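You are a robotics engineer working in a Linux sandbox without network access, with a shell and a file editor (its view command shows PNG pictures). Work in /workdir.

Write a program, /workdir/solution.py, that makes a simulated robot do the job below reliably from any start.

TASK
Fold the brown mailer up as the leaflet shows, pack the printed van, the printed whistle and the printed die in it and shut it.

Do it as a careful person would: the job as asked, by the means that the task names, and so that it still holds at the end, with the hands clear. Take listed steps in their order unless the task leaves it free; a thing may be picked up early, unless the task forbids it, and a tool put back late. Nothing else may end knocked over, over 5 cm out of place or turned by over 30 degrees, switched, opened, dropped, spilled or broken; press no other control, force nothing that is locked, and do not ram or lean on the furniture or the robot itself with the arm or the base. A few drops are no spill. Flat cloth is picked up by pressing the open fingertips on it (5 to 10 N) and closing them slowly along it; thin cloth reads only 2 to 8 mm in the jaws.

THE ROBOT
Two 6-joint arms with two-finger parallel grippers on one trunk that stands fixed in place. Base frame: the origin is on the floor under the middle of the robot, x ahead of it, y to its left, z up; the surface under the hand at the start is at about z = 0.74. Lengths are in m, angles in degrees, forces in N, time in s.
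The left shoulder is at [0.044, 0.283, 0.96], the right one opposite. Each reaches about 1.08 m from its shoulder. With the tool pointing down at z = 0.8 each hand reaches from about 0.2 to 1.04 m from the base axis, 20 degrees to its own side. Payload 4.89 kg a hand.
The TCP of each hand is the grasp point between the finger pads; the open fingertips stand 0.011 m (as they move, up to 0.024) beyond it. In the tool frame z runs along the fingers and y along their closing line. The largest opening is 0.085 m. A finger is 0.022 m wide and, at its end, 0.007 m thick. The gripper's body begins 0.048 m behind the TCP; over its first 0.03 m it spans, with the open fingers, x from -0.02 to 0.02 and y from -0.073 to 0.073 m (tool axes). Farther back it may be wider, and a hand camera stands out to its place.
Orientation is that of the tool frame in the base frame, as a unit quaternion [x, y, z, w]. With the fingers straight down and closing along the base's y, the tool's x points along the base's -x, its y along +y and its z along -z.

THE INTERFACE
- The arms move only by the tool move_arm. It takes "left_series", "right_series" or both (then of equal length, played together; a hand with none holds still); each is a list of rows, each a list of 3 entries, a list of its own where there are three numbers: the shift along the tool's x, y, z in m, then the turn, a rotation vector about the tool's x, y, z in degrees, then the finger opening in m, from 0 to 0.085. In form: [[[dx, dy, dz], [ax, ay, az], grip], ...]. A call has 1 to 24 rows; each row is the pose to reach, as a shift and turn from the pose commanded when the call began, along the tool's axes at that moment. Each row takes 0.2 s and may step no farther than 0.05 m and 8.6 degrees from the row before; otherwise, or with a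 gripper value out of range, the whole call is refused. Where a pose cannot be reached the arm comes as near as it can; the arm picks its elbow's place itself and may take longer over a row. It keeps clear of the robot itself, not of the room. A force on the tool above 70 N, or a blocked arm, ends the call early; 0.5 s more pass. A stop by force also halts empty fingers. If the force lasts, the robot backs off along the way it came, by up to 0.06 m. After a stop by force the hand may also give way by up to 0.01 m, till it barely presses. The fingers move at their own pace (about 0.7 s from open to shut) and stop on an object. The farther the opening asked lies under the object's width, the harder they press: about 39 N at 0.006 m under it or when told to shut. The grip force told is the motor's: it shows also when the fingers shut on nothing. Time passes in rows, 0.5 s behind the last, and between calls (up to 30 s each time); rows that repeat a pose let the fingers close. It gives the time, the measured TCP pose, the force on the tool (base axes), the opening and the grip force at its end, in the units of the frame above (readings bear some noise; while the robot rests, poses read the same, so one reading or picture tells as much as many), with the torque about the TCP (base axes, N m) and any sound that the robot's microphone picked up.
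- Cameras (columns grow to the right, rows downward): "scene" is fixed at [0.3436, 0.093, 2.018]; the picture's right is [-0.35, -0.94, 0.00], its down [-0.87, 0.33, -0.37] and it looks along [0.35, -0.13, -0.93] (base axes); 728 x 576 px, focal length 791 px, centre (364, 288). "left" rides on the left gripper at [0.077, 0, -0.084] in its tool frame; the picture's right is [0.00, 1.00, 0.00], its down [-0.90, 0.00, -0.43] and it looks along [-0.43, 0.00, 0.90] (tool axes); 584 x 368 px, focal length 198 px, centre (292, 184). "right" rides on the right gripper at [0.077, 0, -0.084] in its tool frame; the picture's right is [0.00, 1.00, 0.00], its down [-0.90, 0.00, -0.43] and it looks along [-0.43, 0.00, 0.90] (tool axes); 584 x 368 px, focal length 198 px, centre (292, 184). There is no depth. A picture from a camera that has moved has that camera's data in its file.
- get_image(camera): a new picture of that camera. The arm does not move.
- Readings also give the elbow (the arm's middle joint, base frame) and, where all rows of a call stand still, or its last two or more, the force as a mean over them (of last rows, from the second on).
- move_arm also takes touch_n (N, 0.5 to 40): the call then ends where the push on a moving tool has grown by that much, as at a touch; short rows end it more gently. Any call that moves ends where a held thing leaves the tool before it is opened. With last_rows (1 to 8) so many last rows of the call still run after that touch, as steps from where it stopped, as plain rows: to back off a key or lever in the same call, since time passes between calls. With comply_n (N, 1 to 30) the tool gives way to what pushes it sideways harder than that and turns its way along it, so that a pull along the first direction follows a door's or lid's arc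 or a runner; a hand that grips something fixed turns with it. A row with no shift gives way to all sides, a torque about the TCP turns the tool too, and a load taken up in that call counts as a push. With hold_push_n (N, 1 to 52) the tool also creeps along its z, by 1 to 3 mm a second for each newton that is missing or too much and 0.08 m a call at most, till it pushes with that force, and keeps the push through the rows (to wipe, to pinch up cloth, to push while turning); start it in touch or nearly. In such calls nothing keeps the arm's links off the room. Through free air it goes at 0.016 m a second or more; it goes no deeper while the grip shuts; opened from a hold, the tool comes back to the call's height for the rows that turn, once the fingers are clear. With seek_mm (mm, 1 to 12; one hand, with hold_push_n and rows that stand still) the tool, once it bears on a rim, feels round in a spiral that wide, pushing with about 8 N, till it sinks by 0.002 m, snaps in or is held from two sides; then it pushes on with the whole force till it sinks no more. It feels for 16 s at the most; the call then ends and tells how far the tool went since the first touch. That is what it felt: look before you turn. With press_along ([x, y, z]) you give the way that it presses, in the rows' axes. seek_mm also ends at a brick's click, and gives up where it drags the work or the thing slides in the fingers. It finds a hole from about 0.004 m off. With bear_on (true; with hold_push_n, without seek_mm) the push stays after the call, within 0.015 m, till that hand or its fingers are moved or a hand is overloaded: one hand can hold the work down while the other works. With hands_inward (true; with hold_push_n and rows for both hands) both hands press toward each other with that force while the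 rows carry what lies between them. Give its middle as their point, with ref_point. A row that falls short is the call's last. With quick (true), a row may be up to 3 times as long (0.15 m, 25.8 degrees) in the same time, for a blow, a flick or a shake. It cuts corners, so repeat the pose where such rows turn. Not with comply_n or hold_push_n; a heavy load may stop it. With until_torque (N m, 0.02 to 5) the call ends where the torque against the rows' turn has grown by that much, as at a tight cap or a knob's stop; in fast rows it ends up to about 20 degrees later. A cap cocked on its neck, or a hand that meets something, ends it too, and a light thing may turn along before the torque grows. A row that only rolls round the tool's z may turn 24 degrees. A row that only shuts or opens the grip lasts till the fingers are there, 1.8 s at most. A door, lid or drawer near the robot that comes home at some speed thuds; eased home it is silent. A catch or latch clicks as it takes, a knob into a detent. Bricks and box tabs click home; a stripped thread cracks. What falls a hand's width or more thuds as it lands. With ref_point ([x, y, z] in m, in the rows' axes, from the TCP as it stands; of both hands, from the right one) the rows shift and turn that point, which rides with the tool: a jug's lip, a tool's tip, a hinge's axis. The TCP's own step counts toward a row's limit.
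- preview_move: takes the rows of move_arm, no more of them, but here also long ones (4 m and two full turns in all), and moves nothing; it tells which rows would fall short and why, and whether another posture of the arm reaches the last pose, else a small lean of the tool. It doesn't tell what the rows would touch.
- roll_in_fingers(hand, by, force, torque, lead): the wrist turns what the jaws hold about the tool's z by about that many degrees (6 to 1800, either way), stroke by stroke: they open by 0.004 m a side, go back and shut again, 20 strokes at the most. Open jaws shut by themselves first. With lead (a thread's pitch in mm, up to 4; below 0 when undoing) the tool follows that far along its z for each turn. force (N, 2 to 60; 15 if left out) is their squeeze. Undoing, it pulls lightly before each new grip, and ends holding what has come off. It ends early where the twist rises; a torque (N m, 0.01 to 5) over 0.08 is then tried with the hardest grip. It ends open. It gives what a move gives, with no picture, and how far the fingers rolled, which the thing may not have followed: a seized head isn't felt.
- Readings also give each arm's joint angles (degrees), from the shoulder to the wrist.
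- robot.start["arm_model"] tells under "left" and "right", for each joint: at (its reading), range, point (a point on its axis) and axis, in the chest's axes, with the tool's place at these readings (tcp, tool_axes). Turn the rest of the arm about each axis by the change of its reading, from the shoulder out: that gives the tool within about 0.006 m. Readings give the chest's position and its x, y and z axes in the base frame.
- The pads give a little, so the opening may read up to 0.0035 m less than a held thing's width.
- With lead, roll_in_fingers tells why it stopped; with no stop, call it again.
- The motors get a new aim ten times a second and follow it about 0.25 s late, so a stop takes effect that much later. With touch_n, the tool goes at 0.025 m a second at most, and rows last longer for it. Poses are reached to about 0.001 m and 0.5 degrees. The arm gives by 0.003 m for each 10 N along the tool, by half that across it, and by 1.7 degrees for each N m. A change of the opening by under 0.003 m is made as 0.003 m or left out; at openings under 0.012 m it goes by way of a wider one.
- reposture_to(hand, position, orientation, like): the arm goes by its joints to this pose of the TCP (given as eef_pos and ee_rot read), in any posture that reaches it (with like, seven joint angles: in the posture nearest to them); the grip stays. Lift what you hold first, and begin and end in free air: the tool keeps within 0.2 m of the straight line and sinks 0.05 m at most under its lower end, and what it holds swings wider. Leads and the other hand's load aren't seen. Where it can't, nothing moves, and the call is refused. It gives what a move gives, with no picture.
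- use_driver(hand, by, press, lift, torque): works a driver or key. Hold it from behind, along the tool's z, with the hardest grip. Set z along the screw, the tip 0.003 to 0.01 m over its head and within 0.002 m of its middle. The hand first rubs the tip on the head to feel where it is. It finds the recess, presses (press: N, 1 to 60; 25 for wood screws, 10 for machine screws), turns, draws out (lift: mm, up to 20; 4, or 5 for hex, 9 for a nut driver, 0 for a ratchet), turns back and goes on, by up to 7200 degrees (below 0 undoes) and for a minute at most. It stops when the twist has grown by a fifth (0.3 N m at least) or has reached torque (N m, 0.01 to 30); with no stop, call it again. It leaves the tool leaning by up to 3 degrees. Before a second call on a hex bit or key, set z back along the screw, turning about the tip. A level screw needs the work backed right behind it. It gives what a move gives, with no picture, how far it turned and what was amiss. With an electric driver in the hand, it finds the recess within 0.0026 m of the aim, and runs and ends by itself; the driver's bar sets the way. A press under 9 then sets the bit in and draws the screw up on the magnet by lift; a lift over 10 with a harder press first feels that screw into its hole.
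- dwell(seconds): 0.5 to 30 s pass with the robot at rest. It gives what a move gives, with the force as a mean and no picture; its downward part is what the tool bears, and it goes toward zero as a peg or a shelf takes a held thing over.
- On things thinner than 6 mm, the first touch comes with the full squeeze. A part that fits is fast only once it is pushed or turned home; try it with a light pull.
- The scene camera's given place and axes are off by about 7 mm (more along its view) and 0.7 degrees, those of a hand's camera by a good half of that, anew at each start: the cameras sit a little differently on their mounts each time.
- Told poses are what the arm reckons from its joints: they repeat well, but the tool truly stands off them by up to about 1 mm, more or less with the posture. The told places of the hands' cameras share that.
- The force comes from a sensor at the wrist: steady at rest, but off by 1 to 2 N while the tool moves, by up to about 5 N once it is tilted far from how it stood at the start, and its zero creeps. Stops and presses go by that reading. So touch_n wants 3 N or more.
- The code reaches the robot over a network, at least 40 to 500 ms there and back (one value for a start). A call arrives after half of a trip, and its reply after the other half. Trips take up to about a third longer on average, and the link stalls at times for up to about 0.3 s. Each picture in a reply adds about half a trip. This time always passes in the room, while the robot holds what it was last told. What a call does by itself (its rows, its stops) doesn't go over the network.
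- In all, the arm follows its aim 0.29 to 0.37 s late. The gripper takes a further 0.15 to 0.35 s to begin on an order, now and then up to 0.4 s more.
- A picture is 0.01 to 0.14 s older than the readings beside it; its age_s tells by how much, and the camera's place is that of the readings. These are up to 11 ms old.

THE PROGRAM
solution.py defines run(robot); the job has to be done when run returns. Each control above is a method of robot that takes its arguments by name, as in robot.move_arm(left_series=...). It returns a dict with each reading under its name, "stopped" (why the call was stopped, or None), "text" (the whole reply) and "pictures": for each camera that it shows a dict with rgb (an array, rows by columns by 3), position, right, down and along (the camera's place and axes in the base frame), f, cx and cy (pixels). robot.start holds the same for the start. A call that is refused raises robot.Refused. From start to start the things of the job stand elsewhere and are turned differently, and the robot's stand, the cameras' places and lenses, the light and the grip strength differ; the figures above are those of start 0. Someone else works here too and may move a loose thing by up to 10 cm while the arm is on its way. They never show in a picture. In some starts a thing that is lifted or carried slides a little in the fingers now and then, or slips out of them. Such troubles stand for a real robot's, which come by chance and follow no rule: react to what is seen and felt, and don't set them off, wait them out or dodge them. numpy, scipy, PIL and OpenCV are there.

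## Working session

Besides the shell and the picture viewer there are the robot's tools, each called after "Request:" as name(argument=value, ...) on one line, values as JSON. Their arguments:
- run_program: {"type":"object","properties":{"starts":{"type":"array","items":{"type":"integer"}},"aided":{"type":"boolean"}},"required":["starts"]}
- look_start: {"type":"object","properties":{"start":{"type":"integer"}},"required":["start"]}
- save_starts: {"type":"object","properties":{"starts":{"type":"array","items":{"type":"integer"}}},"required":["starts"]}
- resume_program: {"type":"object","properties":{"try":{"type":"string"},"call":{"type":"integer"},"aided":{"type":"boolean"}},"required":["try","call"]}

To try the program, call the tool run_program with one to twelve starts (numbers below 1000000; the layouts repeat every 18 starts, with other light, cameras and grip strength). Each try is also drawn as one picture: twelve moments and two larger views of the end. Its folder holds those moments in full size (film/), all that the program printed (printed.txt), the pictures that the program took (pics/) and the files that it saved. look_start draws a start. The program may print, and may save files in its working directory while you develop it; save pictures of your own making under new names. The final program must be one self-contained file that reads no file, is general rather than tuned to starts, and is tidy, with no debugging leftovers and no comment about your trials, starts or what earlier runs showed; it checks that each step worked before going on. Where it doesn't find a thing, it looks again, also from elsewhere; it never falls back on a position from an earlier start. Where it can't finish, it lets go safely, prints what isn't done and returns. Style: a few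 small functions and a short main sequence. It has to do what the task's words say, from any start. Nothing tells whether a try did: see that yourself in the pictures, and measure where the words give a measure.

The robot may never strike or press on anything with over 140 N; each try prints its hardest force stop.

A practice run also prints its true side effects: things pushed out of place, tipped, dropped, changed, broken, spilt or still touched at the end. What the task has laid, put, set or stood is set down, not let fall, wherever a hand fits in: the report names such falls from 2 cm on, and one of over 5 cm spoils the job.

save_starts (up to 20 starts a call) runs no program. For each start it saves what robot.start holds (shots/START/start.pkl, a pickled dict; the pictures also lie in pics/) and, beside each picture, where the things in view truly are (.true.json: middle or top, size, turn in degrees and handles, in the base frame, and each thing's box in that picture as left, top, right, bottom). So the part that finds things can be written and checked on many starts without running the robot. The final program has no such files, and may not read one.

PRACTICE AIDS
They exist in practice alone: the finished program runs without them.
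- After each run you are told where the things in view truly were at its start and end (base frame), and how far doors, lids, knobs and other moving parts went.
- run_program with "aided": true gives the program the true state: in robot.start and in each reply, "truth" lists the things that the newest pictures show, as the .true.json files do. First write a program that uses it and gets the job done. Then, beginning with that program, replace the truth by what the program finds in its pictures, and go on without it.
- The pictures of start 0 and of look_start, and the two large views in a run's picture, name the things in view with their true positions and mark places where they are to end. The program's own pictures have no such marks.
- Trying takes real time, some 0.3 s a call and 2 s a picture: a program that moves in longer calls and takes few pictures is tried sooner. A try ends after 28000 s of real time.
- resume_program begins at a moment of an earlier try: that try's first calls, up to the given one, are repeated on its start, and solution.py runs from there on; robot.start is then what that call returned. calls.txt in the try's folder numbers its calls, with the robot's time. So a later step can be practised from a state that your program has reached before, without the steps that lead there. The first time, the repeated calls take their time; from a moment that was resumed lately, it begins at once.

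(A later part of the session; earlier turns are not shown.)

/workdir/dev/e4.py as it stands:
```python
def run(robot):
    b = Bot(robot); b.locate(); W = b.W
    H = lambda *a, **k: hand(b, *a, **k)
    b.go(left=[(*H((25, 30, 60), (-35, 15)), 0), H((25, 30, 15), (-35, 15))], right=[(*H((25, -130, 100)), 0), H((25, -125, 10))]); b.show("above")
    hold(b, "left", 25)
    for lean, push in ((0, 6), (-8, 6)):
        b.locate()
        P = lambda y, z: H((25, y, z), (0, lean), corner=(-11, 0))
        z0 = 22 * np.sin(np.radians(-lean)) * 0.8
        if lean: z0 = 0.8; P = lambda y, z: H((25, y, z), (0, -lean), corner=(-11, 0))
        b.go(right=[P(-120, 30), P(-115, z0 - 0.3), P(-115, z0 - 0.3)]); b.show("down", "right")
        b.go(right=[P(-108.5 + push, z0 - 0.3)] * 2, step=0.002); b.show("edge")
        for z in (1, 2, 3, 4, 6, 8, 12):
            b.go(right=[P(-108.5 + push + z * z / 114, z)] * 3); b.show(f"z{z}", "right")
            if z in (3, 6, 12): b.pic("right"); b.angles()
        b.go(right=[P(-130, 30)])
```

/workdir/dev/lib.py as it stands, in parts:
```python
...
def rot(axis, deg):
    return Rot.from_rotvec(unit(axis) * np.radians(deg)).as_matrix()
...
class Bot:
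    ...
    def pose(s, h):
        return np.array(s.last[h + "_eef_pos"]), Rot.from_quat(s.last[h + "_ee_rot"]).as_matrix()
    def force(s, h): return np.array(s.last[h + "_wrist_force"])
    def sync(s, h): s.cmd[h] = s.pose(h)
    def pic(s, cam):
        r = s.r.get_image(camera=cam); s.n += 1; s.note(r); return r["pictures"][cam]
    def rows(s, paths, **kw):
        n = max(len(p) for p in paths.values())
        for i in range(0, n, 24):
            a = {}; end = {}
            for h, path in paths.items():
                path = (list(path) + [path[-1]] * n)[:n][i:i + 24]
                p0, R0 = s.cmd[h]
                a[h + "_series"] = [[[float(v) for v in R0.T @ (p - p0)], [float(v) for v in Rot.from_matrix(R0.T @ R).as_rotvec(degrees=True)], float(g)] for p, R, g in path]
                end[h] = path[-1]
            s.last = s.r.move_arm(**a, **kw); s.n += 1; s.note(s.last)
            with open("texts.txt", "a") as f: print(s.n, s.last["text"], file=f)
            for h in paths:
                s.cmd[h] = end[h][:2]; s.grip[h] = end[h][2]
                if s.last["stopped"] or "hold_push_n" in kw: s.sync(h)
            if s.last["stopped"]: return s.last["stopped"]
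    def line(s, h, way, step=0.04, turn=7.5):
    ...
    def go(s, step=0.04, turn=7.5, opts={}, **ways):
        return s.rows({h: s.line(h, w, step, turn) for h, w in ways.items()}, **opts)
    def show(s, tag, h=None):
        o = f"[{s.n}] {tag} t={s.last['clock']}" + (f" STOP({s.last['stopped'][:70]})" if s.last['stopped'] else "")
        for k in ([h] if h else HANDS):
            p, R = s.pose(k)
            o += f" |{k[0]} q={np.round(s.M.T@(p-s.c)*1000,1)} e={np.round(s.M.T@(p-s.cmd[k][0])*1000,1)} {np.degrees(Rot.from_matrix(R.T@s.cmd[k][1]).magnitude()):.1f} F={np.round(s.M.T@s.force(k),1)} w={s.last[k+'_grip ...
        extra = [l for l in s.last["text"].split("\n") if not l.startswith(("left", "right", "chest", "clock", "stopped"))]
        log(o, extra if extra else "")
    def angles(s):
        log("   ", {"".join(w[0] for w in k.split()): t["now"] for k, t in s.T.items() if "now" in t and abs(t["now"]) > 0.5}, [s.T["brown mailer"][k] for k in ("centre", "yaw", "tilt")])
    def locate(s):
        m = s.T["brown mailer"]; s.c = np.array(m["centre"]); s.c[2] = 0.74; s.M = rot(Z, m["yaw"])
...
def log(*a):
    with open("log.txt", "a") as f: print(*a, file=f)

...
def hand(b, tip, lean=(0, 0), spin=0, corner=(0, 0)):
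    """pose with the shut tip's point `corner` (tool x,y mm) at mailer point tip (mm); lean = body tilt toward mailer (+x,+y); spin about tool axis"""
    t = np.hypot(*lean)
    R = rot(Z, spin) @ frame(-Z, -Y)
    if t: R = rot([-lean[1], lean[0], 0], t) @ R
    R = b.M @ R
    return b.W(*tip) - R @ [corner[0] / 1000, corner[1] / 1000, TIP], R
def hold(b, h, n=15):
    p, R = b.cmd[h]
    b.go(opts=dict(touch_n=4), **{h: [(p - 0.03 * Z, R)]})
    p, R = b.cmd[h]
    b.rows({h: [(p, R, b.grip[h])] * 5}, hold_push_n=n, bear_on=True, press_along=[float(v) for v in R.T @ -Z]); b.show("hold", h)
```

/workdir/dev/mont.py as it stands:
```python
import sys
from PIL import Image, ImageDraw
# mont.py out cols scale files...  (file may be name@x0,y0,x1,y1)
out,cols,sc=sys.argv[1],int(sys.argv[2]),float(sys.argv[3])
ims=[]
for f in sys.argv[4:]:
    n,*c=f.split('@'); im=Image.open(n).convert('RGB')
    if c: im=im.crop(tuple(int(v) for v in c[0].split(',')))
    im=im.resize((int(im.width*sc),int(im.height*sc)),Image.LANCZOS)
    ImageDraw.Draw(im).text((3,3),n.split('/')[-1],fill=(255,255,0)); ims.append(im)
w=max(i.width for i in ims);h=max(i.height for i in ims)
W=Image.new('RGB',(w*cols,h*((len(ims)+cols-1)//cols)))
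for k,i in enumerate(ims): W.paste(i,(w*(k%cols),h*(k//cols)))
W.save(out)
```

View /workdir/v/a.png

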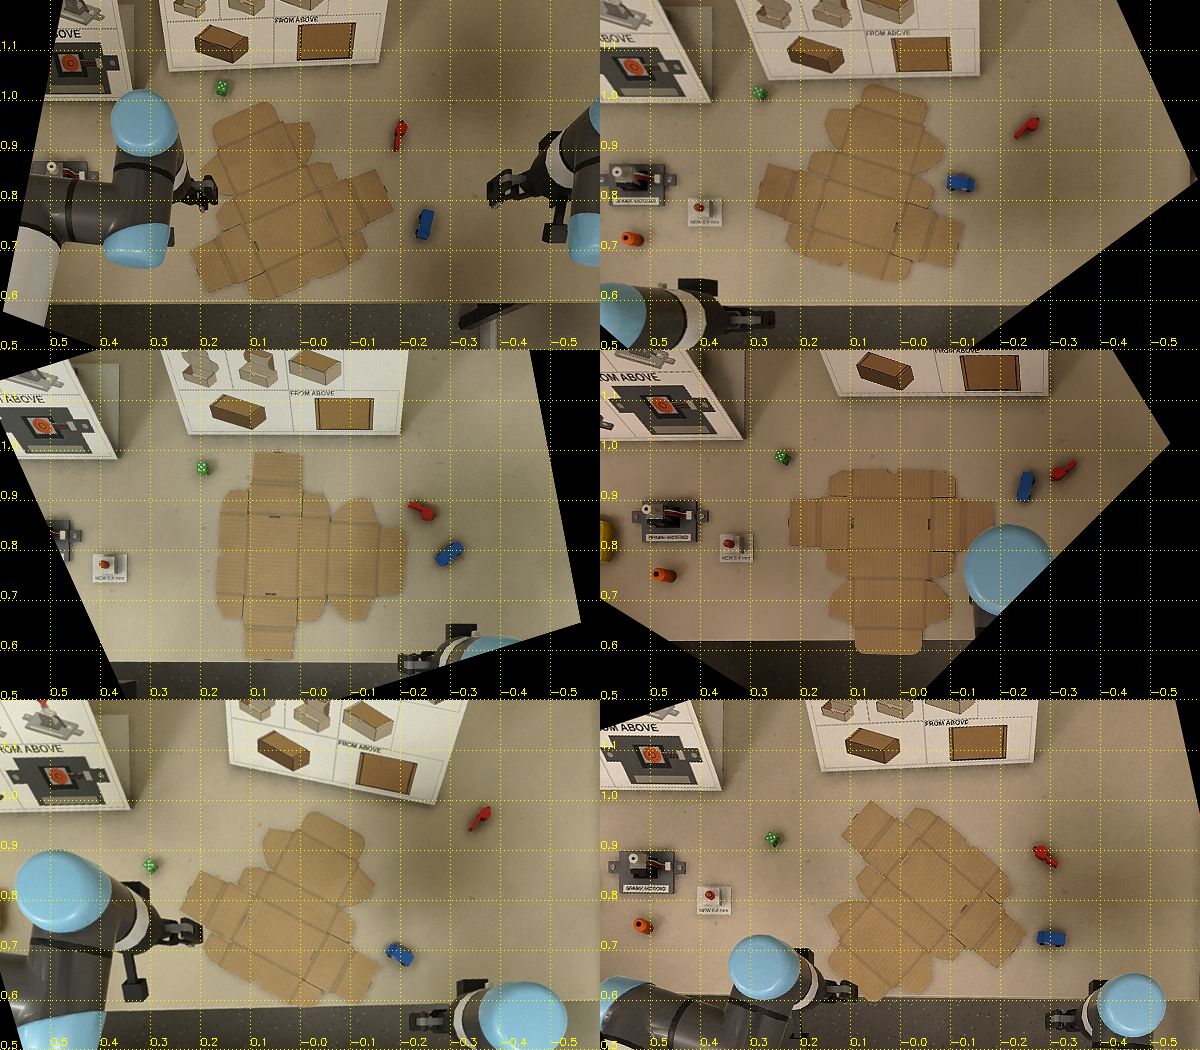

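```bash
cd /workdir && cat > dev/e6.py <<'E'
def wall_tip(th, al, L=57, d=14):
    a, al = np.radians(th), np.radians(al)
    u = np.array([np.cos(a), np.sin(a)]); n = np.array([np.sin(a), -np.cos(a)])
    if a <= np.pi / 2 - al: return [0, 1.5] + L * u + 1.5 * n - d * np.array([np.sin(al), np.cos(al)])
    return [0, 1.5] + (L - d) * u + 1.5 * n
def run(robot):
    b = Bot(robot); b.locate(); W = b.W
    H = lambda *a, **k: hand(b, *a, **k)
    b.go(left=[(*H((0, 45, 60)), 0.085), H((0, 45, 5))])
    b.go(left=[H((0, 45, -20))], opts=dict(touch_n=4)); b.show("touch", "left")
    p, R = b.cmd["left"]
    b.rows({"left": [(p, R, 0.085)] * 3 + b.line("left", [(p - 0.085 * X, R)], 0.01)}, hold_push_n=10); b.show("drag", "left")
    b.go(left=[(b.cmd["left"][0] + 0.06 * Z, R)]); b.pic("left"); b.angles(); b.locate()
    b.go(left=[(*H((0, 18, 60), (-35, 15)), 0), H((0, 18, 15), (-35, 15))], right=[(*H((25, -150, 100), (0, -45), 90), 0), H((25, -140, -15), (0, -45), 90)]); b.show("above")
    hold(b, "left", 35)
    def P(th):
        d, z = wall_tip(th, 45); return H((25, -51.5 - d, z), (0, -45), 90, corner=(0, -4.5))
    b.go(right=[P(-10)] * 2); b.show("under", "right")
    th0 = 0
    for top in (30, 60, 90, 110, 130, 150):
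        b.go(right=[P(t) for t in range(th0, top + 1, 5)] + [P(top)] * 3); b.show(f"th{top}", "right")
        b.pic("right"); b.angles()
        if b.T["front wall"]["now"] < 10: return
        b.go(right=[P(t) for t in range(top, -1, -5)]); b.pic("right"); b.angles()
        robot.dwell(seconds=20); b.pic("right"); b.angles()
    b.pic("scene"); b.pic("left"); b.angles()
E
cat dev/lib.py dev/e6.py > solution.py
```

```text
(no output)
```

Request:
run_program(starts=[11], aided=true)

```text
start 11: the program ran to its end; ended at 206 s after 52 calls; force stops 1, the hardest at 70 N; side effects: beige bench is still touched; mailer is still touched; picture: runs/010_start11/film.png
truly, at the start (base frame, m): brown mailer middle [0.763, 0.027, 0.741], turned -89.0 degrees; printed van middle [0.847, -0.341, 0.75], turned -175.0 degrees; brown mailer inside top [0.767, 0.027, 0.743], turned -89.0 degrees; printed whistle middle [0.988, -0.289, 0.748], turned -148.0 degrees; printed die middle [0.934, 0.219, 0.75], turned 23.0 degrees; brown mailer left front ear middle [0.682, 0.128, 0.741], turned to -0.0 degrees (shut 90.0, open 0.0); brown mailer left inner wall middle [0.759, 0.204, 0.741], turned to -0.0 degrees (shut 90.0, open 0.0); brown mailer left wall top middle [0.76, 0.172, 0.741], turned to -0.0 degrees (shut 90.0, open 0.0); nozzle middle [0.775, 0.335, 0.761], turned -90.0 degrees; brown mailer left outer wall middle [0.761, 0.14, 0.741], turned to -0.0 degrees (shut 90.0, open 0.0); nozzle holder middle [0.771, 0.335, 0.749], turned -90.0 degrees; brown mailer right inner wall middle [0.768, -0.149, 0.741], turned to -0.0 degrees (shut 90.0, open 0.0); brown mailer front wall middle [0.683, 0.025, 0.741], turned to 0.0 degrees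 (shut 90.0, open 0.0); brown mailer right wall top middle [0.767, -0.118, 0.741], turned to -0.0 degrees (shut 90.0, open 0.0); brown mailer left back ear middle [0.84, 0.132, 0.741], turned to 0.0 degrees (shut 90.0, open 0.0); silicone sock middle [0.715, 0.47, 0.757], turned 0.0 degrees
truly, at the end (base frame, m): brown mailer middle [0.709, 0.027, 0.741], turned -87.0 degrees; printed van middle [0.847, -0.341, 0.75], turned -175.0 degrees; brown mailer inside top [0.713, 0.027, 0.743], turned -87.0 degrees; printed whistle middle [0.988, -0.289, 0.748], turned -148.0 degrees; printed die middle [0.934, 0.219, 0.75], turned 23.0 degrees; brown mailer front wall middle [0.63, 0.023, 0.749], turned to 14.2 degrees (shut 90.0, open 0.0); brown mailer back wall middle [0.79, 0.03, 0.741], turned to 0.0 degrees (shut 90.0, open 0.0); brown mailer right front ear middle [0.635, -0.079, 0.748], turned to 0.4 degrees (shut 90.0, open 0.0); brown mailer left outer wall middle [0.704, 0.139, 0.742], turned to 0.4 degrees (shut 90.0, open 0.0); brown mailer left back ear middle [0.783, 0.133, 0.742], turned to 0.6 degrees (shut 90.0, open 0.0); brown mailer left front ear middle [0.626, 0.125, 0.748], turned to 0.3 degrees (shut 90.0, open 0.0); brown mailer right outer wall middle [0.714, -0.086, 0.742], turned to 0.2 degrees (shut 90.0, open 0.0); brown mailer right back ear middle [0.793, -0.072, 0.742], turned to 0.3 degrees (shut 90.0, open 0.0); brown mailer lid middle [0.868, 0.034, 0.741], turned to -0.0 degrees (shut 90.0, open 0.0); brown mailer right wall top middle [0.716, -0.118, 0.742], turned to -0.1 degrees (shut 90.0, open 0.0); brown mailer left inner wall middle [0.701, 0.203, 0.742], turned to -0.0 degrees (shut 90.0, open 0.0)
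truly, parts that move: brown mailer left front ear turns from 90 (shut) to 0 (open) degrees: -0 at the start, -0 to 0.4 on the way, 0.3 at the end; brown mailer left inner wall turns from 90 (shut) to 0 (open) degrees: -0 at the start, -0 to -0 on the way, -0 at the end; brown mailer left wall top turns from 90 (shut) to 0 (open) degrees: -0 at the start, -0.1 to -0 on the way, 0 at the end; brown mailer left outer wall turns from 90 (shut) to 0 (open) degrees: -0 at the start, -0 to 0.7 on the way, 0.4 at the end; brown mailer right inner wall turns from 90 (shut) to 0 (open) degrees: -0 at the start, -0 to -0 on the way, -0 at the end; brown mailer front wall turns from 90 (shut) to 0 (open) degrees: 0 at the start, 0 to 35.5 on the way, 14.2 at the end; brown mailer right wall top turns from 90 (shut) to 0 (open) degrees: -0 at the start, -0.1 to -0 on the way, -0.1 at the end; brown mailer left back ear turns from 90 (shut) to 0 (open) degrees: 0 at the start, 0 to 0.7 on the way, 0.6 at the end
```

```bash
cd /workdir && R=$(ls -d runs/* | tail -1); cat $R/log.txt
```

```text
[2] touch t=4.4 STOP(stopped in row 1 (left hand): the force on the tool changed by as much) |l q=[-0.1 45.  14.4] e=[0. 0. 0.] 0.0 F=[-0.1 -0.5  1.1] w=0.0851 
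[3] drag t=7.5 |l q=[ -1.6 -37.4  11.3] e=[0. 0. 0.] 0.0 F=[-0.   3.2  7.8] w=0.0877 
    {} [[0.693, 0.027, 0.742], -89.0, 0]
[6] above t=12.8 |l q=[-14.2  23.9  33.9] e=[-0.5 -0.  -0.1] 0.2 F=[ 0.1 -0.4  1.3] w=0.0 |r q=[  24.5 -156.4    2.1] e=[-0.5  0.8 -0. ] 0.2 F=[-0.9 -2.2  0.6] w=0.0 
[8] hold t=15.9 |l q=[-14.6  24.1  24.8] e=[0. 0. 0.] 0.0 F=[ -2.9 -11.   33.6] w=0.0 
[9] under t=17.2 |r q=[  25.5 -128.7   -3.9] e=[  0.5 -10.9   1.9] 0.7 F=[  3.  -34.1   5.9] w=0.0 
[10] th30 t=19.4 STOP(stopped in row 8 (left hand): the force on the tool passed its limit a) |r q=[  25.  -119.1   27.1] e=[0. 0. 0.] 0.0 F=[-0.8 -2.5 -0.1] w=0.0 ['stops so far: 1, the hardest at 70 N']
    {'low': 0.7, 'fw': 14.5, 'lbe': 0.7} [[0.7, 0.027, 0.742], -88.0, 0]
    {'fw': 10.1, 'lbe': 0.7} [[0.702, 0.026, 0.741], -88.0, 0]
    {'fw': 10.1, 'lbe': 0.7} [[0.702, 0.026, 0.741], -88.0, 0]
[15] th60 t=46.3 |r q=[ 24.9 -95.7  52.4] e=[-0.1 -1.2  0.5] 0.3 F=[-0.  -8.5 -0.2] w=0.0 ['stops so far: 1, the hardest at 70 N']
    {'fw': 35.5, 'lbe': 0.7, 'bw': 3.5} [[0.711, 0.027, 0.745], -87.0, 3]
    {'fw': 14.3, 'lbe': 0.7} [[0.709, 0.027, 0.741], -87.0, 0]
    {'fw': 14.3, 'lbe': 0.7} [[0.709, 0.027, 0.741], -87.0, 0]
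[20] th90 t=75.7 |r q=[ 25.2 -73.2  58.8] e=[0.2 0.1 0.4] 0.1 F=[-1.3 -2.2  0.3] w=0.0 ['stops so far: 1, the hardest at 70 N']
    {'fw': 14.3, 'lbe': 0.7} [[0.709, 0.027, 0.741], -87.0, 0]
    {'fw': 14.3, 'lbe': 0.7} [[0.709, 0.027, 0.741], -87.0, 0]
    {'fw': 14.2, 'lbe': 0.7} [[0.709, 0.027, 0.741], -87.0, 0]
[26] th110 t=107.8 |r q=[ 24.5 -58.3  56.7] e=[-0.5  0.2  0.4] 0.1 F=[-1.1 -2.1  0.5] w=0.0 ['stops so far: 1, the hardest at 70 N']
    {'fw': 14.2, 'lbe': 0.6} [[0.709, 0.027, 0.741], -87.0, 0]
    {'fw': 14.2, 'lbe': 0.6} [[0.709, 0.027, 0.741], -87.0, 0]
    {'fw': 14.2, 'lbe': 0.6} [[0.709, 0.027, 0.741], -87.0, 0]
[32] th130 t=141.5 |r q=[ 25.1 -45.3  49.8] e=[ 0.1 -0.   0.5] 0.1 F=[-0.7 -1.5  0.5] w=0.0 ['stops so far: 1, the hardest at 70 N']
    {'fw': 14.2, 'lbe': 0.6} [[0.709, 0.027, 0.741], -87.0, 0]
    {'fw': 14.2, 'lbe': 0.6} [[0.709, 0.027, 0.741], -87.0, 0]
    {'fw': 14.2, 'lbe': 0.6} [[0.709, 0.027, 0.741], -87.0, 0]
[39] th150 t=177.5 |r q=[ 24.5 -35.3  38.2] e=[-0.5 -0.  -0. ] 0.1 F=[-0.8 -2.1  0.8] w=0.0 ['stops so far: 1, the hardest at 70 N']
    {'fw': 14.2, 'lbe': 0.6} [[0.709, 0.027, 0.741], -87.0, 0]
    {'fw': 14.2, 'lbe': 0.6} [[0.709, 0.027, 0.741], -87.0, 0]
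    {'fw': 14.2, 'lbe': 0.6} [[0.709, 0.027, 0.741], -87.0, 0]
    {'fw': 14.2, 'lbe': 0.6} [[0.709, 0.027, 0.741], -87.0, 0]
```

```bash
cd /workdir && python3 - <<'E'
s=open('dev/e6.py').read()
s=s.replace('''    b.rows({"left": [(p, R, 0.085)] * 3 + b.line("left", [(p - 0.085 * X, R)], 0.01)}, hold_push_n=10); b.show("drag", "left")''','''    b.rows({"left": [(p, R, 0.085)] * 8 + b.line("left", [(p - 0.105 * X, R)], 0.01)}, hold_push_n=10); b.show("drag", "left")''')
s=s.replace('hold(b, "left", 35)','hold(b, "left", 25)').replace('(0, 18,','(0, 10,').replace('b.show(f"th{top}", "right")','b.show(f"th{top}")').replace('''        robot.dwell(seconds=20); b.pic("right"); b.angles()''','''        if top in (90, 130): robot.dwell(seconds=20); b.pic("right"); b.angles()''').replace("(30, 60, 90, 110, 130, 150)","(20, 40, 60, 90, 110, 130)").replace("< 10: return","< top - 15: return")
open('dev/e6.py','w').write(s)
E
cat dev/lib.py dev/e6.py > solution.py
```

```text
(no output)
```

Request:
run_program(starts=[11], aided=true)

```text
start 11: the program ran to its end; ended at 115 s after 42 calls; force stops 0; side effects: mailer is still touched; picture: runs/011_start11/film.png
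truly, at the start (base frame, m): brown mailer middle [0.763, 0.027, 0.741], turned -89.0 degrees; printed van middle [0.847, -0.341, 0.75], turned -175.0 degrees; brown mailer inside top [0.767, 0.027, 0.743], turned -89.0 degrees; printed whistle middle [0.988, -0.289, 0.748], turned -148.0 degrees; printed die middle [0.934, 0.219, 0.75], turned 23.0 degrees; brown mailer left front ear middle [0.682, 0.128, 0.741], turned to -0.0 degrees (shut 90.0, open 0.0); brown mailer left inner wall middle [0.759, 0.204, 0.741], turned to -0.0 degrees (shut 90.0, open 0.0); brown mailer left wall top middle [0.76, 0.172, 0.741], turned to -0.0 degrees (shut 90.0, open 0.0); nozzle middle [0.775, 0.335, 0.761], turned -90.0 degrees; brown mailer left outer wall middle [0.761, 0.14, 0.741], turned to -0.0 degrees (shut 90.0, open 0.0); nozzle holder middle [0.771, 0.335, 0.749], turned -90.0 degrees; brown mailer right inner wall middle [0.768, -0.149, 0.741], turned to -0.0 degrees (shut 90.0, open 0.0); brown mailer front wall middle [0.683, 0.025, 0.741], turned to 0.0 degrees (shut 90.0, open 0.0); brown mailer right wall top middle [0.767, -0.118, 0.741], turned to -0.0 degrees (shut 90.0, open 0.0); brown mailer left back ear middle [0.84, 0.132, 0.741], turned to 0.0 degrees (shut 90.0, open 0.0); silicone sock middle [0.715, 0.47, 0.757], turned 0.0 degrees
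truly, at the end (base frame, m): brown mailer middle [0.683, 0.026, 0.741], turned -88.0 degrees; printed van middle [0.847, -0.341, 0.75], turned -175.0 degrees; brown mailer inside top [0.687, 0.026, 0.743], turned -88.0 degrees; printed whistle middle [0.988, -0.289, 0.748], turned -148.0 degrees; printed die middle [0.934, 0.219, 0.75], turned 23.0 degrees; brown mailer front wall middle [0.62, 0.024, 0.768], turned to 66.6 degrees (shut 90.0, open 0.0); brown mailer back wall middle [0.764, 0.029, 0.741], turned to 0.0 degrees (shut 90.0, open 0.0); brown mailer right front ear middle [0.624, -0.078, 0.767], turned to 0.4 degrees (shut 90.0, open 0.0); brown mailer left outer wall middle [0.679, 0.138, 0.742], turned to 0.2 degrees (shut 90.0, open 0.0); brown mailer left back ear middle [0.758, 0.131, 0.742], turned to 0.5 degrees (shut 90.0, open 0.0); brown mailer left front ear middle [0.617, 0.126, 0.767], turned to 0.4 degrees (shut 90.0, open 0.0); brown mailer right outer wall middle [0.687, -0.086, 0.742], turned to 0.0 degrees (shut 90.0, open 0.0); brown mailer right back ear middle [0.765, -0.074, 0.742], turned to 0.5 degrees (shut 90.0, open 0.0); brown mailer lid middle [0.842, 0.031, 0.742], turned to -0.0 degrees (shut 90.0, open 0.0); brown mailer right wall top middle [0.688, -0.119, 0.742], turned to -0.0 degrees (shut 90.0, open 0.0); brown mailer left inner wall middle [0.677, 0.202, 0.742], turned to -0.0 degrees (shut 90.0, open 0.0)
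truly, parts that move: brown mailer left front ear turns from 90 (shut) to 0 (open) degrees: -0 at the start, -0 to 0.4 on the way, 0.4 at the end; brown mailer left inner wall turns from 90 (shut) to 0 (open) degrees: -0 at the start, -0 to -0 on the way, -0 at the end; brown mailer left wall top turns from 90 (shut) to 0 (open) degrees: -0 at the start, -0 to -0 on the way, -0 at the end; brown mailer left outer wall turns from 90 (shut) to 0 (open) degrees: -0 at the start, -0 to 0.3 on the way, 0.2 at the end; brown mailer right inner wall turns from 90 (shut) to 0 (open) degrees: -0 at the start, -0 to -0 on the way, -0 at the end; brown mailer front wall turns from 90 (shut) to 0 (open) degrees: 0 at the start, 0 to 124.6 on the way, 66.6 at the end; brown mailer right wall top turns from 90 (shut) to 0 (open) degrees: -0 at the start, -0 to -0 on the way, -0 at the end; brown mailer left back ear turns from 90 (shut) to 0 (open) degrees: 0 at the start, 0 to 0.5 on the way, 0.5 at the end
```

```bash
cd /workdir && R=$(ls -d runs/* | tail -1); cat $R/log.txt
```

```text
[2] touch t=4.4 STOP(stopped in row 1 (left hand): the force on the tool changed by as much) |l q=[ 0.2 44.8 14.5] e=[0. 0. 0.] 0.0 F=[-0.4 -0.6  1.1] w=0.0851 
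[3] drag t=8.9 |l q=[ -1.7 -57.4  10.9] e=[0. 0. 0.] 0.0 F=[-0.4  2.7  6.4] w=0.088 
    {} [[0.681, 0.026, 0.742], -88.0, 0]
[6] above t=14.4 |l q=[-13.9  16.2  33.9] e=[-0.2  0.3 -0.1] 0.3 F=[-0.  -0.5  1.6] w=0.0 |r q=[  24.3 -156.9    2.7] e=[-0.7  0.2  0.6] 0.1 F=[-0.7 -1.8  0.6] w=0.0 
[8] hold t=17.5 |l q=[-14.1  16.5  25. ] e=[0. 0. 0.] 0.0 F=[-1.9 -8.1 25.6] w=0.0 
[9] under t=18.8 |r q=[  24.5 -118.8   -5.7] e=[-0.5 -1.1  0.1] 0.1 F=[-1.4 -4.5 -0.1] w=0.0 
[10] th20 t=21.2 |l q=[-14.   17.4  25.1] e=[0.1 0.9 0.1] 0.2 F=[-1. -5. 25.] w=0.0 |r q=[  24.8 -116.7   23.9] e=[-0.2 -0.8  0.3] 0.2 F=[-1.4 -2.8 -3.5] w=0.0 
    {'fw': 27.9} [[0.682, 0.026, 0.741], -88.0, 0]
    {'fw': 11.2} [[0.682, 0.026, 0.741], -88.0, 0]
[14] th40 t=26.2 |l q=[-13.9  17.6  25.1] e=[0.2 1.1 0.1] 0.3 F=[-0.7 -4.1 24.8] w=0.0 |r q=[  24.9 -107.3   41.6] e=[-0.1 -0.8  0.6] 0.2 F=[-1.4 -2.8 -3.5] w=0.0 
    {'fw': 47.3} [[0.682, 0.026, 0.741], -88.0, 0]
    {'fw': 21.9} [[0.682, 0.026, 0.741], -88.0, 0]
[18] th60 t=32.9 |l q=[-14.   17.9  25.1] e=[0.1 1.4 0.1] 0.2 F=[-0.5 -3.2 24.8] w=0.0 |r q=[ 24.4 -95.4  52.7] e=[-0.6 -0.8  0.8] 0.1 F=[ 0.3 -4.1 -1.5] w=0.0 
    {'fw': 63.3} [[0.682, 0.026, 0.741], -88.0, 0]
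    {'fw': 30.9} [[0.682, 0.026, 0.741], -88.0, 0]
[22] th90 t=41.6 |l q=[-14.   18.1  25.1] e=[0.2 1.6 0.1] 0.3 F=[-0.6 -2.5 24.2] w=0.0 |r q=[ 24.4 -73.9  59.5] e=[-0.6 -0.6  1.1] 0.0 F=[-0.7 -5.1 -0.9] w=0.0 
    {'fw': 87.6} [[0.682, 0.026, 0.741], -88.0, 0]
    {'fw': 44.6} [[0.683, 0.026, 0.741], -88.0, 0]
    {'fw': 44.6} [[0.683, 0.026, 0.741], -88.0, 0]
[28] th110 t=73.7 |l q=[-13.9  18.2  24.9] e=[ 0.3  1.7 -0.1] 0.3 F=[-0.2 -1.2 24.1] w=0.0 |r q=[ 24.5 -59.4  58.4] e=[-0.5 -0.9  2.1] 0.1 F=[ 0.3 -5.8  0.9] w=0.0 
    {'fw': 105.1} [[0.683, 0.026, 0.741], -88.0, 0]
    {'fw': 55.9} [[0.683, 0.026, 0.741], -88.0, 0]
[33] th130 t=86.7 |l q=[-13.9  18.3  24.9] e=[ 0.3  1.8 -0.1] 0.3 F=[-0.  -0.9 24. ] w=0.0 |r q=[ 24.2 -46.3  51.5] e=[-0.8 -1.   2.2] 0.1 F=[-1.4 -4.2  2.3] w=0.0 
    {'fw': 124.6} [[0.683, 0.026, 0.741], -88.0, 0]
    {'fw': 66.6} [[0.683, 0.026, 0.741], -88.0, 0]
    {'fw': 66.6} [[0.683, 0.026, 0.741], -88.0, 0]
    {'fw': 66.6} [[0.683, 0.026, 0.741], -88.0, 0]
```

```bash
cd /workdir && cat >> dev/lib.py <<'E'
def wall_tip(th, al, L=57, d=14):
    a, al = np.radians(th), np.radians(al)
    u = np.array([np.cos(a), np.sin(a)]); n = np.array([np.sin(a), -np.cos(a)])
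    if a <= np.pi / 2 - al: return [0, 1.5] + L * u + 1.5 * n - d * np.array([np.sin(al), np.cos(al)])
    return [0, 1.5] + (L - d) * u + 1.5 * n
def polar(th, r):
    a = np.radians(th); return np.array([r * np.cos(a) + 1.5 * np.sin(a), 1.5 + r * np.sin(a) - 1.5 * np.cos(a)])
def up(b, h, dz=0.08):
    b.sync(h); p, R = b.cmd[h]; b.go(**{h: [(p + dz * Z, R)]})
E
cat > dev/e7.py <<'E'
def run(robot):
    b = Bot(robot); b.locate(); W = b.W
    H = lambda *a, **k: hand(b, *a, **k)
    b.go(left=[(*H((0, 45, 60)), 0), H((0, 45, 10))])
    b.go(left=[H((0, 45, -20))], opts=dict(touch_n=4)); b.show("touch", "left")
    p, R = b.cmd["left"]
    b.rows({"left": [(p, R, 0)] * 6 + b.line("left", [(p - 0.105 * X, R)], 0.01)}, hold_push_n=10); b.show("drag", "left")
    up(b, "left"); b.pic("left"); b.angles(); b.locate()
    b.go(left=[(*H((-138, 0, 60), (-30, 0), 90), 0.06), H((-138, 0, 12), (-30, 0), 90)], right=[(*H((-30, 280, 150)), 0), H((-30, 280, 10))]); b.show("above")
    hold(b, "left", 25)
    def E(th, c=5):
        d, z = polar(th, 208.5 - c); return H((-30, 51.5 + d, z), corner=(11, 0))
    b.go(right=[E(0, -5)] * 2); b.show("down", "right")
    b.go(right=[E(0)] * 2, step=0.002); b.show("edge")
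    b.go(right=[E(t) for t in (0.5, 1, 2, 3, 5, 7, 10, 10, 10)]); b.show("10"); b.pic("left"); b.angles()
    b.go(right=[E(t) for t in range(12, 51, 3)] + [E(50)] * 2); b.show("50"); b.pic("left"); b.angles()
    b.go(right=[E(t, 5 - (50 - t) / 2) for t in range(50, 14, -5)]); b.show("back"); b.pic("left"); b.angles()
    if b.T["back wall"]["now"] < 10: return
    def P(th):
        al = np.interp(th, [45, 110], [40, 0]); d, z = wall_tip(th, al, 208.5, 20); return H((-30, 51.5 + d, z), (0, al), corner=(11, 0))
    b.go(right=[H((-30, 285, 40), (0, 40), corner=(11, 0)), P(10)])
    b.go(right=[P(t) for t in range(10, 91, 5)] + [P(90)] * 2); b.show("90"); b.pic("left"); b.angles()
    b.go(right=[P(t) for t in range(90, 151, 5)] + [P(150)] * 2); b.show("150"); b.pic("left"); b.angles()
    def Q(th, r):
        d, z = polar(th, r); return H((-30, 51.5 + d, z), corner=(11, 0))
    b.go(right=[Q(150, 50)], step=0.02); b.show("slid"); b.pic("left"); b.angles()
    b.go(right=[Q(t, 50) for t in range(150, 186, 5)], opts=dict(touch_n=12)); b.show("flat"); b.pic("left"); b.angles()
    b.go(right=[Q(t, 50) for t in range(170, 149, -5)] + [Q(150, 188)] + [P(t) for t in range(150, 60, -5)]); b.pic("left"); b.pic("scene"); b.angles()
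E
cat dev/lib.py dev/e7.py > solution.py
```

```text
(no output)
```

Request:
run_program(starts=[11], aided=true)

```text
start 11: the program ran to its end; ended at 27 s after 16 calls; force stops 0; side effects: mailer left side is still touched; picture: runs/012_start11/film.png
truly, at the start (base frame, m): brown mailer middle [0.763, 0.027, 0.741], turned -89.0 degrees; printed van middle [0.847, -0.341, 0.75], turned -175.0 degrees; brown mailer inside top [0.767, 0.027, 0.743], turned -89.0 degrees; printed whistle middle [0.988, -0.289, 0.748], turned -148.0 degrees; printed die middle [0.934, 0.219, 0.75], turned 23.0 degrees; brown mailer left front ear middle [0.682, 0.128, 0.741], turned to -0.0 degrees (shut 90.0, open 0.0); brown mailer left inner wall middle [0.759, 0.204, 0.741], turned to -0.0 degrees (shut 90.0, open 0.0); brown mailer left wall top middle [0.76, 0.172, 0.741], turned to -0.0 degrees (shut 90.0, open 0.0); nozzle middle [0.775, 0.335, 0.761], turned -90.0 degrees; brown mailer left outer wall middle [0.761, 0.14, 0.741], turned to -0.0 degrees (shut 90.0, open 0.0); nozzle holder middle [0.771, 0.335, 0.749], turned -90.0 degrees; brown mailer right inner wall middle [0.768, -0.149, 0.741], turned to -0.0 degrees (shut 90.0, open 0.0); brown mailer front wall middle [0.683, 0.025, 0.741], turned to 0.0 degrees (shut 90.0, open 0.0); brown mailer right wall top middle [0.767, -0.118, 0.741], turned to -0.0 degrees (shut 90.0, open 0.0); brown mailer left back ear middle [0.84, 0.132, 0.741], turned to 0.0 degrees (shut 90.0, open 0.0); silicone sock middle [0.715, 0.47, 0.757], turned 0.0 degrees
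truly, at the end (base frame, m): brown mailer middle [0.701, 0.026, 0.741], turned -88.0 degrees; printed van middle [0.847, -0.341, 0.75], turned -175.0 degrees; brown mailer inside top [0.705, 0.026, 0.743], turned -88.0 degrees; printed whistle middle [0.988, -0.289, 0.748], turned -148.0 degrees; printed die middle [0.934, 0.219, 0.75], turned 23.0 degrees; brown mailer left outer wall middle [0.698, 0.139, 0.741], turned to -0.0 degrees (shut 90.0, open 0.0); brown mailer left wall top middle [0.697, 0.171, 0.741], turned to 0.3 degrees (shut 90.0, open 0.0); brown mailer left back ear middle [0.777, 0.131, 0.742], turned to 0.0 degrees (shut 90.0, open 0.0); brown mailer left inner wall middle [0.696, 0.202, 0.742], turned to -0.0 degrees (shut 90.0, open 0.0); brown mailer left front ear middle [0.619, 0.126, 0.742], turned to 0.0 degrees (shut 90.0, open 0.0); brown mailer back wall middle [0.782, 0.028, 0.742], turned to -0.0 degrees (shut 90.0, open 0.0); brown mailer front wall middle [0.621, 0.024, 0.742], turned to 0.1 degrees (shut 90.0, open 0.0); brown mailer left lid wing middle [0.858, 0.123, 0.742], turned to 0.0 degrees (shut 90.0, open 0.0); brown mailer lid middle [0.861, 0.03, 0.742], turned to -0.0 degrees (shut 90.0, open 0.0); brown mailer right outer wall middle [0.704, -0.086, 0.742], turned to 0.0 degrees (shut 90.0, open 0.0); brown mailer right back ear middle [0.783, -0.074, 0.742], turned to 0.0 degrees (shut 90.0, open 0.0)
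truly, parts that move: brown mailer left front ear turns from 90 (shut) to 0 (open) degrees: -0 at the start, -0 to -0 on the way, 0 at the end; brown mailer left inner wall turns from 90 (shut) to 0 (open) degrees: -0 at the start, -0 to -0 on the way, -0 at the end; brown mailer left wall top turns from 90 (shut) to 0 (open) degrees: -0 at the start, -0 to 0.3 on the way, 0.3 at the end; brown mailer left outer wall turns from 90 (shut) to 0 (open) degrees: -0 at the start, -0 to -0 on the way, -0 at the end; brown mailer right inner wall turns from 90 (shut) to 0 (open) degrees: -0 at the start, -0 to -0 on the way, -0 at the end; brown mailer front wall turns from 90 (shut) to 0 (open) degrees: 0 at the start, 0 to 0.1 on the way, 0.1 at the end; brown mailer right wall top turns from 90 (shut) to 0 (open) degrees: -0 at the start, -0 to -0 on the way, -0 at the end; brown mailer left back ear turns from 90 (shut) to 0 (open) degrees: 0 at the start, 0 to 0 on the way, 0 at the end
```

```bash
cd /workdir && R=$(ls -d runs/* | tail -1); cat $R/log.txt
```

```text
[2] touch t=4.1 STOP(stopped in row 1 (left hand): the force on the tool changed by as much) |l q=[-0.2 44.6 27.5] e=[0. 0. 0.] 0.0 F=[0.3 0.3 0.9] w=0.0 
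[3] drag t=8.2 |l q=[ -2.1 -57.4  27. ] e=[0. 0. 0.] 0.0 F=[-0.9  2.7 10.7] w=0.0 
    {} [[0.7, 0.025, 0.742], -88.0, 0]
[6] above t=11.9 |l q=[-93.2   0.4  86. ] e=[56.9  0.4 53. ] 36.6 F=[ 0.1 -0.5  0.9] w=0.0602 |r q=[ 95.9 178.7 208.3] e=[ 125.9 -101.3  174.1] 0.7 F=[-0.1 -0.2  0.4] w=0.0 
[8] hold t=15.6 |l q=[-98.    9.7  36.6] e=[0. 0. 0.] 0.0 F=[-0.2 -0.6  0.8] w=0.0602 
[9] down t=16.9 |r q=[ 96.9 173.9 199.2] e=[ 126.9 -102.1  175. ] 0.7 F=[-0.3  0.2  0.5] w=0.0 
[10] edge t=19.0 |l q=[-100.    12.2   26.3] e=[ -2.    2.5 -10.3] 0.8 F=[ 1.  -4.7 12.3] w=0.0611 |r q=[ 96.4 164.  199.3] e=[ 126.4 -102.   175.1] 0.7 F=[-0.7  0.   0.1] w=0.0 
[11] 10 t=21.6 |l q=[-100.    12.2   26.3] e=[ -2.    2.5 -10.3] 0.7 F=[ 1.5 -4.8 12.3] w=0.0611 |r q=[ 96.9 161.  234.2] e=[ 126.9 -102.2  174.6] 0.7 F=[-0.2 -0.2  0.3] w=0.0 
    {} [[0.701, 0.026, 0.741], -88.0, 0]
[13] 50 t=25.4 |l q=[-100.1   12.3   26.3] e=[ -2.1   2.6 -10.3] 0.7 F=[ 1.  -4.6 12.2] w=0.0611 |r q=[ 95.8  91.4 354.8] e=[ 125.8 -103.   174.2] 0.7 F=[-0.3  0.   0.1] w=0.0 
    {} [[0.701, 0.026, 0.741], -88.0, 0]
[15] back t=27.2 |l q=[-100.1   12.3   26.3] e=[ -2.1   2.6 -10.3] 0.7 F=[ 1.4 -4.8 12.7] w=0.0611 |r q=[ 96.8 138.5 312.6] e=[ 126.8 -137.9  231.1] 0.7 F=[-0.8  0.  -0.1] w=0.0 
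    {} [[0.701, 0.026, 0.741], -88.0, 0]
```

```bash
cd /workdir && R=runs/012_start11; awk '/^6 clock/,/^7 clock/' $R/texts.txt | cut -c1-600; ls $R/film; python3 dev/mont.py v/a.png 2 1 $R/film/04* $R/film/05*
```

```text
6 clock: 11.9
left_eef_pos: [0.6971, 0.1182, 0.826]
left_ee_rot: [-0.463, 0.87, -0.121, -0.121]
left_wrist_force: [-0.5, -0.1, 0.9]
left_ft_torque: [0.0, -0.1, 0.04]
left_grip_width: 0.0602
left_gripper_force: 0.0
left_joint angles: [7.6, 39.1, 0.0, 87.0, 122.7, 70.5, 63.1]
left_elbow: [0.3242, 0.3781, 1.29]
right_eef_pos: [0.8819, -0.0646, 0.9483]
right_ee_rot: [-0.012, 1.0, 0.001, 0.002]
right_wrist_force: [-0.2, 0.1, 0.4]
right_ft_torque: [0.0, -0.04, 0.02]
right_grip_width: 0.0
right_gripper_force: 19.3
right_joint angles: [14.8, 73.1, 0.0, 1.1, 74.4, 90.0, 13.4]
right_elbow: [0.4521, -0.3101, 1.0829]
right hand out of reach, approached as far as the arm can: row 8 (row 8: joint 3 at its end (1 is at the shoulder); short by 0.011 m and 0.0 degrees)
left joints allow a turn about the tool's z of: [230.0, -110.0]
right joints allow a turn about the tool's z of: [160.0, -180.0]
chest position: [-0.0, 0.0001, 0.9601]
chest axes: [[1.0, 0.0002, -0.0001], [-0.0002, 1.0, -0.0001], [0.0001, 0.0001, 1.0]]
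7 clock: 13.9
00_0s.png
01_0s.png
02_8s.png
03_8s.png
04_14s.png
05_14s.png
06_19s.png
07_19s.png
08_25s.png
09_25s.png
10_27s.png
11_27s.png
```

View /workdir/v/a.png

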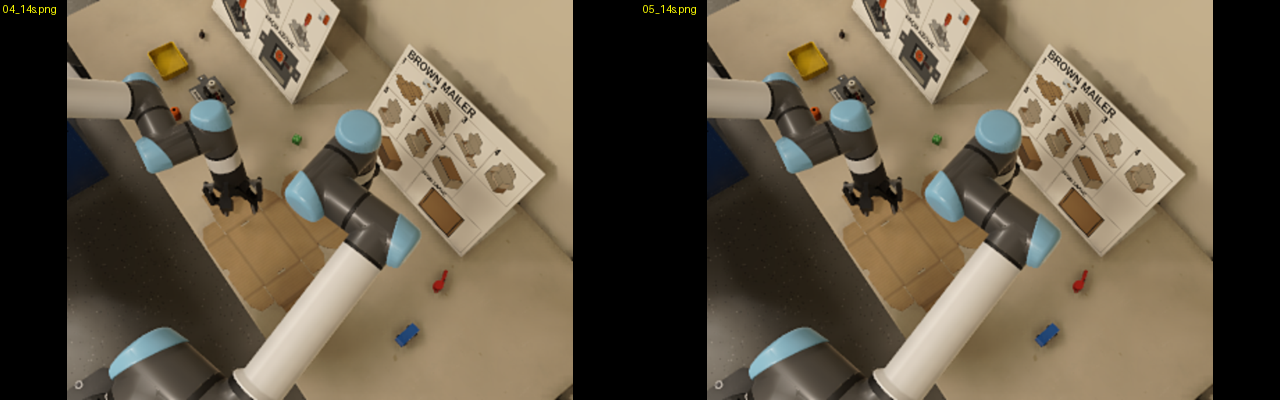

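```bash
cd /workdir && python3 - <<'E'
s=open('dev/lib.py').read()
s=s.replace('''            if s.last["stopped"]: return''','''            if "out of reach" in s.last["text"] or "short by" in s.last["text"]:
                log("SHORT", [l for l in s.last["text"].split("\\n") if "short by" in l]); raise SystemExit
            if s.last["stopped"]: return''')
open('dev/lib.py','w').write(s)
E
cat > dev/e8.py <<'E'
def run(robot):
    b = Bot(robot); b.locate(); W = b.W
    H = lambda *a, **k: hand(b, *a, **k)
    b.go(left=[(*H((0, 0, 60)), 0), H((0, 0, 10))])
    b.go(left=[H((0, 0, -20))], opts=dict(touch_n=4)); b.show("touch", "left")
    for n, step, d in ((10, 0.01, -Y), (10, 0.003, Y), (4, 0.01, -Y), (4, 0.003, Y), (25, 0.01, -Y), (25, 0.003, Y), (10, 0.01, -X), (10, 0.01, X), (10, 0.003, -X), (10, 0.003, X)):
        p, R = b.cmd["left"]; c0 = np.array(b.T["brown mailer"]["centre"])
        b.rows({"left": [(p, R, 0)] * 4 + b.line("left", [(p + 0.05 * d, R)], step)}, hold_push_n=n); b.pic("left")
        log(n, step, d, np.round((b.pose("left")[0] - p) * 1000, 1), np.round((np.array(b.T["brown mailer"]["centre"]) - c0) * 1000), b.T["brown mailer"]["yaw"], b.force("left"))
    p, R = b.cmd["left"]
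    b.go(left=[(p + 0.02 * Z, R, 0.08), (p - 0.005 * Z, R, 0.08)]); b.go(left=[(p - 0.03 * Z, R, 0.08)], opts=dict(touch_n=4))
    for n, a in ((10, 30), (4, -30), (25, 30)):
        p, R = b.cmd["left"]
        b.rows({"left": [(p, R, 0.08)] * 4 + b.line("left", [(p, rot(Z, a) @ R)], turn=2)}, hold_push_n=n); b.pic("left")
        log(n, a, b.T["brown mailer"]["centre"], b.T["brown mailer"]["yaw"], b.force("left"), b.last["left_ft_torque"])
E
cat dev/lib.py dev/e8.py > solution.py
```

```text
(no output)
```

Request:
run_program(starts=[11], aided=true)

```text
start 11: the program ran to its end; ended at 57 s after 30 calls; force stops 1, the hardest at 70 N; side effects: mailer is still touched; picture: runs/013_start11/film.png
truly, at the start (base frame, m): brown mailer middle [0.763, 0.027, 0.741], turned -89.0 degrees; printed van middle [0.847, -0.341, 0.75], turned -175.0 degrees; brown mailer inside top [0.767, 0.027, 0.743], turned -89.0 degrees; printed whistle middle [0.988, -0.289, 0.748], turned -148.0 degrees; printed die middle [0.934, 0.219, 0.75], turned 23.0 degrees; brown mailer left front ear middle [0.682, 0.128, 0.741], turned to -0.0 degrees (shut 90.0, open 0.0); brown mailer left inner wall middle [0.759, 0.204, 0.741], turned to -0.0 degrees (shut 90.0, open 0.0); brown mailer left wall top middle [0.76, 0.172, 0.741], turned to -0.0 degrees (shut 90.0, open 0.0); nozzle middle [0.775, 0.335, 0.761], turned -90.0 degrees; brown mailer left outer wall middle [0.761, 0.14, 0.741], turned to -0.0 degrees (shut 90.0, open 0.0); nozzle holder middle [0.771, 0.335, 0.749], turned -90.0 degrees; brown mailer right inner wall middle [0.768, -0.149, 0.741], turned to -0.0 degrees (shut 90.0, open 0.0); brown mailer front wall middle [0.683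, 0.025, 0.741], turned to 0.0 degrees (shut 90.0, open 0.0); brown mailer right wall top middle [0.767, -0.118, 0.741], turned to -0.0 degrees (shut 90.0, open 0.0); brown mailer left back ear middle [0.84, 0.132, 0.741], turned to 0.0 degrees (shut 90.0, open 0.0); silicone sock middle [0.715, 0.47, 0.757], turned 0.0 degrees
truly, at the end (base frame, m): brown mailer middle [0.782, 0.026, 0.741], turned -88.0 degrees; printed van middle [0.847, -0.341, 0.75], turned -175.0 degrees; brown mailer inside top [0.786, 0.026, 0.743], turned -88.0 degrees; printed whistle middle [0.988, -0.289, 0.748], turned -148.0 degrees; printed die middle [0.934, 0.219, 0.75], turned 23.0 degrees; brown mailer front wall middle [0.702, 0.024, 0.742], turned to 0.3 degrees (shut 90.0, open 0.0); brown mailer back wall middle [0.863, 0.029, 0.741], turned to -0.0 degrees (shut 90.0, open 0.0); brown mailer left outer wall middle [0.779, 0.139, 0.742], turned to 0.2 degrees (shut 90.0, open 0.0); brown mailer right outer wall middle [0.786, -0.086, 0.742], turned to 0.1 degrees (shut 90.0, open 0.0); brown mailer left front ear middle [0.7, 0.126, 0.742], turned to 0.0 degrees (shut 90.0, open 0.0); brown mailer right front ear middle [0.706, -0.079, 0.742], turned to 0.1 degrees (shut 90.0, open 0.0); brown mailer left back ear middle [0.858, 0.131, 0.742], turned to 0.3 degrees (shut 90.0, open 0.0); brown mailer right back ear middle [0.864, -0.074, 0.742], turned to 0.0 degrees (shut 90.0, open 0.0); brown mailer right wall top middle [0.787, -0.119, 0.742], turned to -0.0 degrees (shut 90.0, open 0.0); brown mailer left inner wall middle [0.777, 0.202, 0.742], turned to 0.0 degrees (shut 90.0, open 0.0); brown mailer lid middle [0.942, 0.031, 0.741], turned to -0.0 degrees (shut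 90.0, open 0.0)
truly, parts that move: brown mailer left front ear turns from 90 (shut) to 0 (open) degrees: -0 at the start, -0 to -0 on the way, 0 at the end; brown mailer left inner wall turns from 90 (shut) to 0 (open) degrees: -0 at the start, -0 to -0 on the way, 0 at the end; brown mailer left wall top turns from 90 (shut) to 0 (open) degrees: -0 at the start, -0 to -0 on the way, 0 at the end; brown mailer left outer wall turns from 90 (shut) to 0 (open) degrees: -0 at the start, -0 to 0.2 on the way, 0.2 at the end; brown mailer right inner wall turns from 90 (shut) to 0 (open) degrees: -0 at the start, -0 to -0 on the way, -0 at the end; brown mailer front wall turns from 90 (shut) to 0 (open) degrees: 0 at the start, 0 to 0.3 on the way, 0.3 at the end; brown mailer right wall top turns from 90 (shut) to 0 (open) degrees: -0 at the start, -0 to -0 on the way, -0 at the end; brown mailer left back ear turns from 90 (shut) to 0 (open) degrees: 0 at the start, 0 to 0.3 on the way, 0.3 at the end
```

```bash
cd /workdir && R=$(ls -d runs/* | tail -1); cat $R/log.txt
```

```text
[2] touch t=4.0 STOP(stopped in row 1 (left hand): the force on the tool changed by as much) |l q=[-0.  -0.1 27.5] e=[0. 0. 0.] 0.0 F=[-0.3 -0.7  1.3] w=0.0 
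10 0.01 [-0. -1. -0.] [  1.2 -48.7  -0.4] [  4. -25.   0.] -88.0 [-1.2  4.3 10.1]
10 0.003 [0. 1. 0.] [-0.8 46.   0.1] [ 2. 24.  0.] -89.0 [-1.8 -5.  11.5]
4 0.01 [-0. -1. -0.] [  0.2 -47.2  -0.1] [  1. -18.   0.] -87.0 [-1.5  3.   5.8]
4 0.003 [0. 1. 0.] [ 0.  49.9  0.1] [ 3. 21.  0.] -88.0 [-1.3 -1.7  3.5]
25 0.01 [-0. -1. -0.] [  0.9 -46.7  -0.3] [  3. -29.   0.] -88.0 [-1.4  7.5 17.1]
25 0.003 [0. 1. 0.] [ 0.  43.3 -0.1] [ 2. 28.  0.] -89.0 [-2.  -9.1 24.1]
10 0.01 [-1. -0. -0.] [-48.9   4.    0.3] [-30.   2.   0.] -89.0 [ 4.1  0.  10. ]
10 0.01 [1. 0. 0.] [48.  -0.6  0. ] [29. -1.  0.] -89.0 [-4.  -0.3 10. ]
10 0.003 [-1. -0. -0.] [-47.7   0.8   0. ] [-28.  -1.   0.] -89.0 [ 3.7  0.4 10.1]
10 0.003 [1. 0. 0.] [46.4 -0.5 -0.3] [33. -1.  0.] -89.0 [-5.5  0.  11.8]
10 30 [0.782, 0.026, 0.741] -88.0 [ 0.5  0.6 10.3] [-0.01, -0.05, -0.23]
4 -30 [0.782, 0.026, 0.741] -88.0 [-0.2  0.4  0.4] [-0.06, -0.07, -0.02]
25 30 [0.782, 0.026, 0.741] -88.0 [-0.2 -0.2 15.3] [-0.08, -0.03, 0.01]
```

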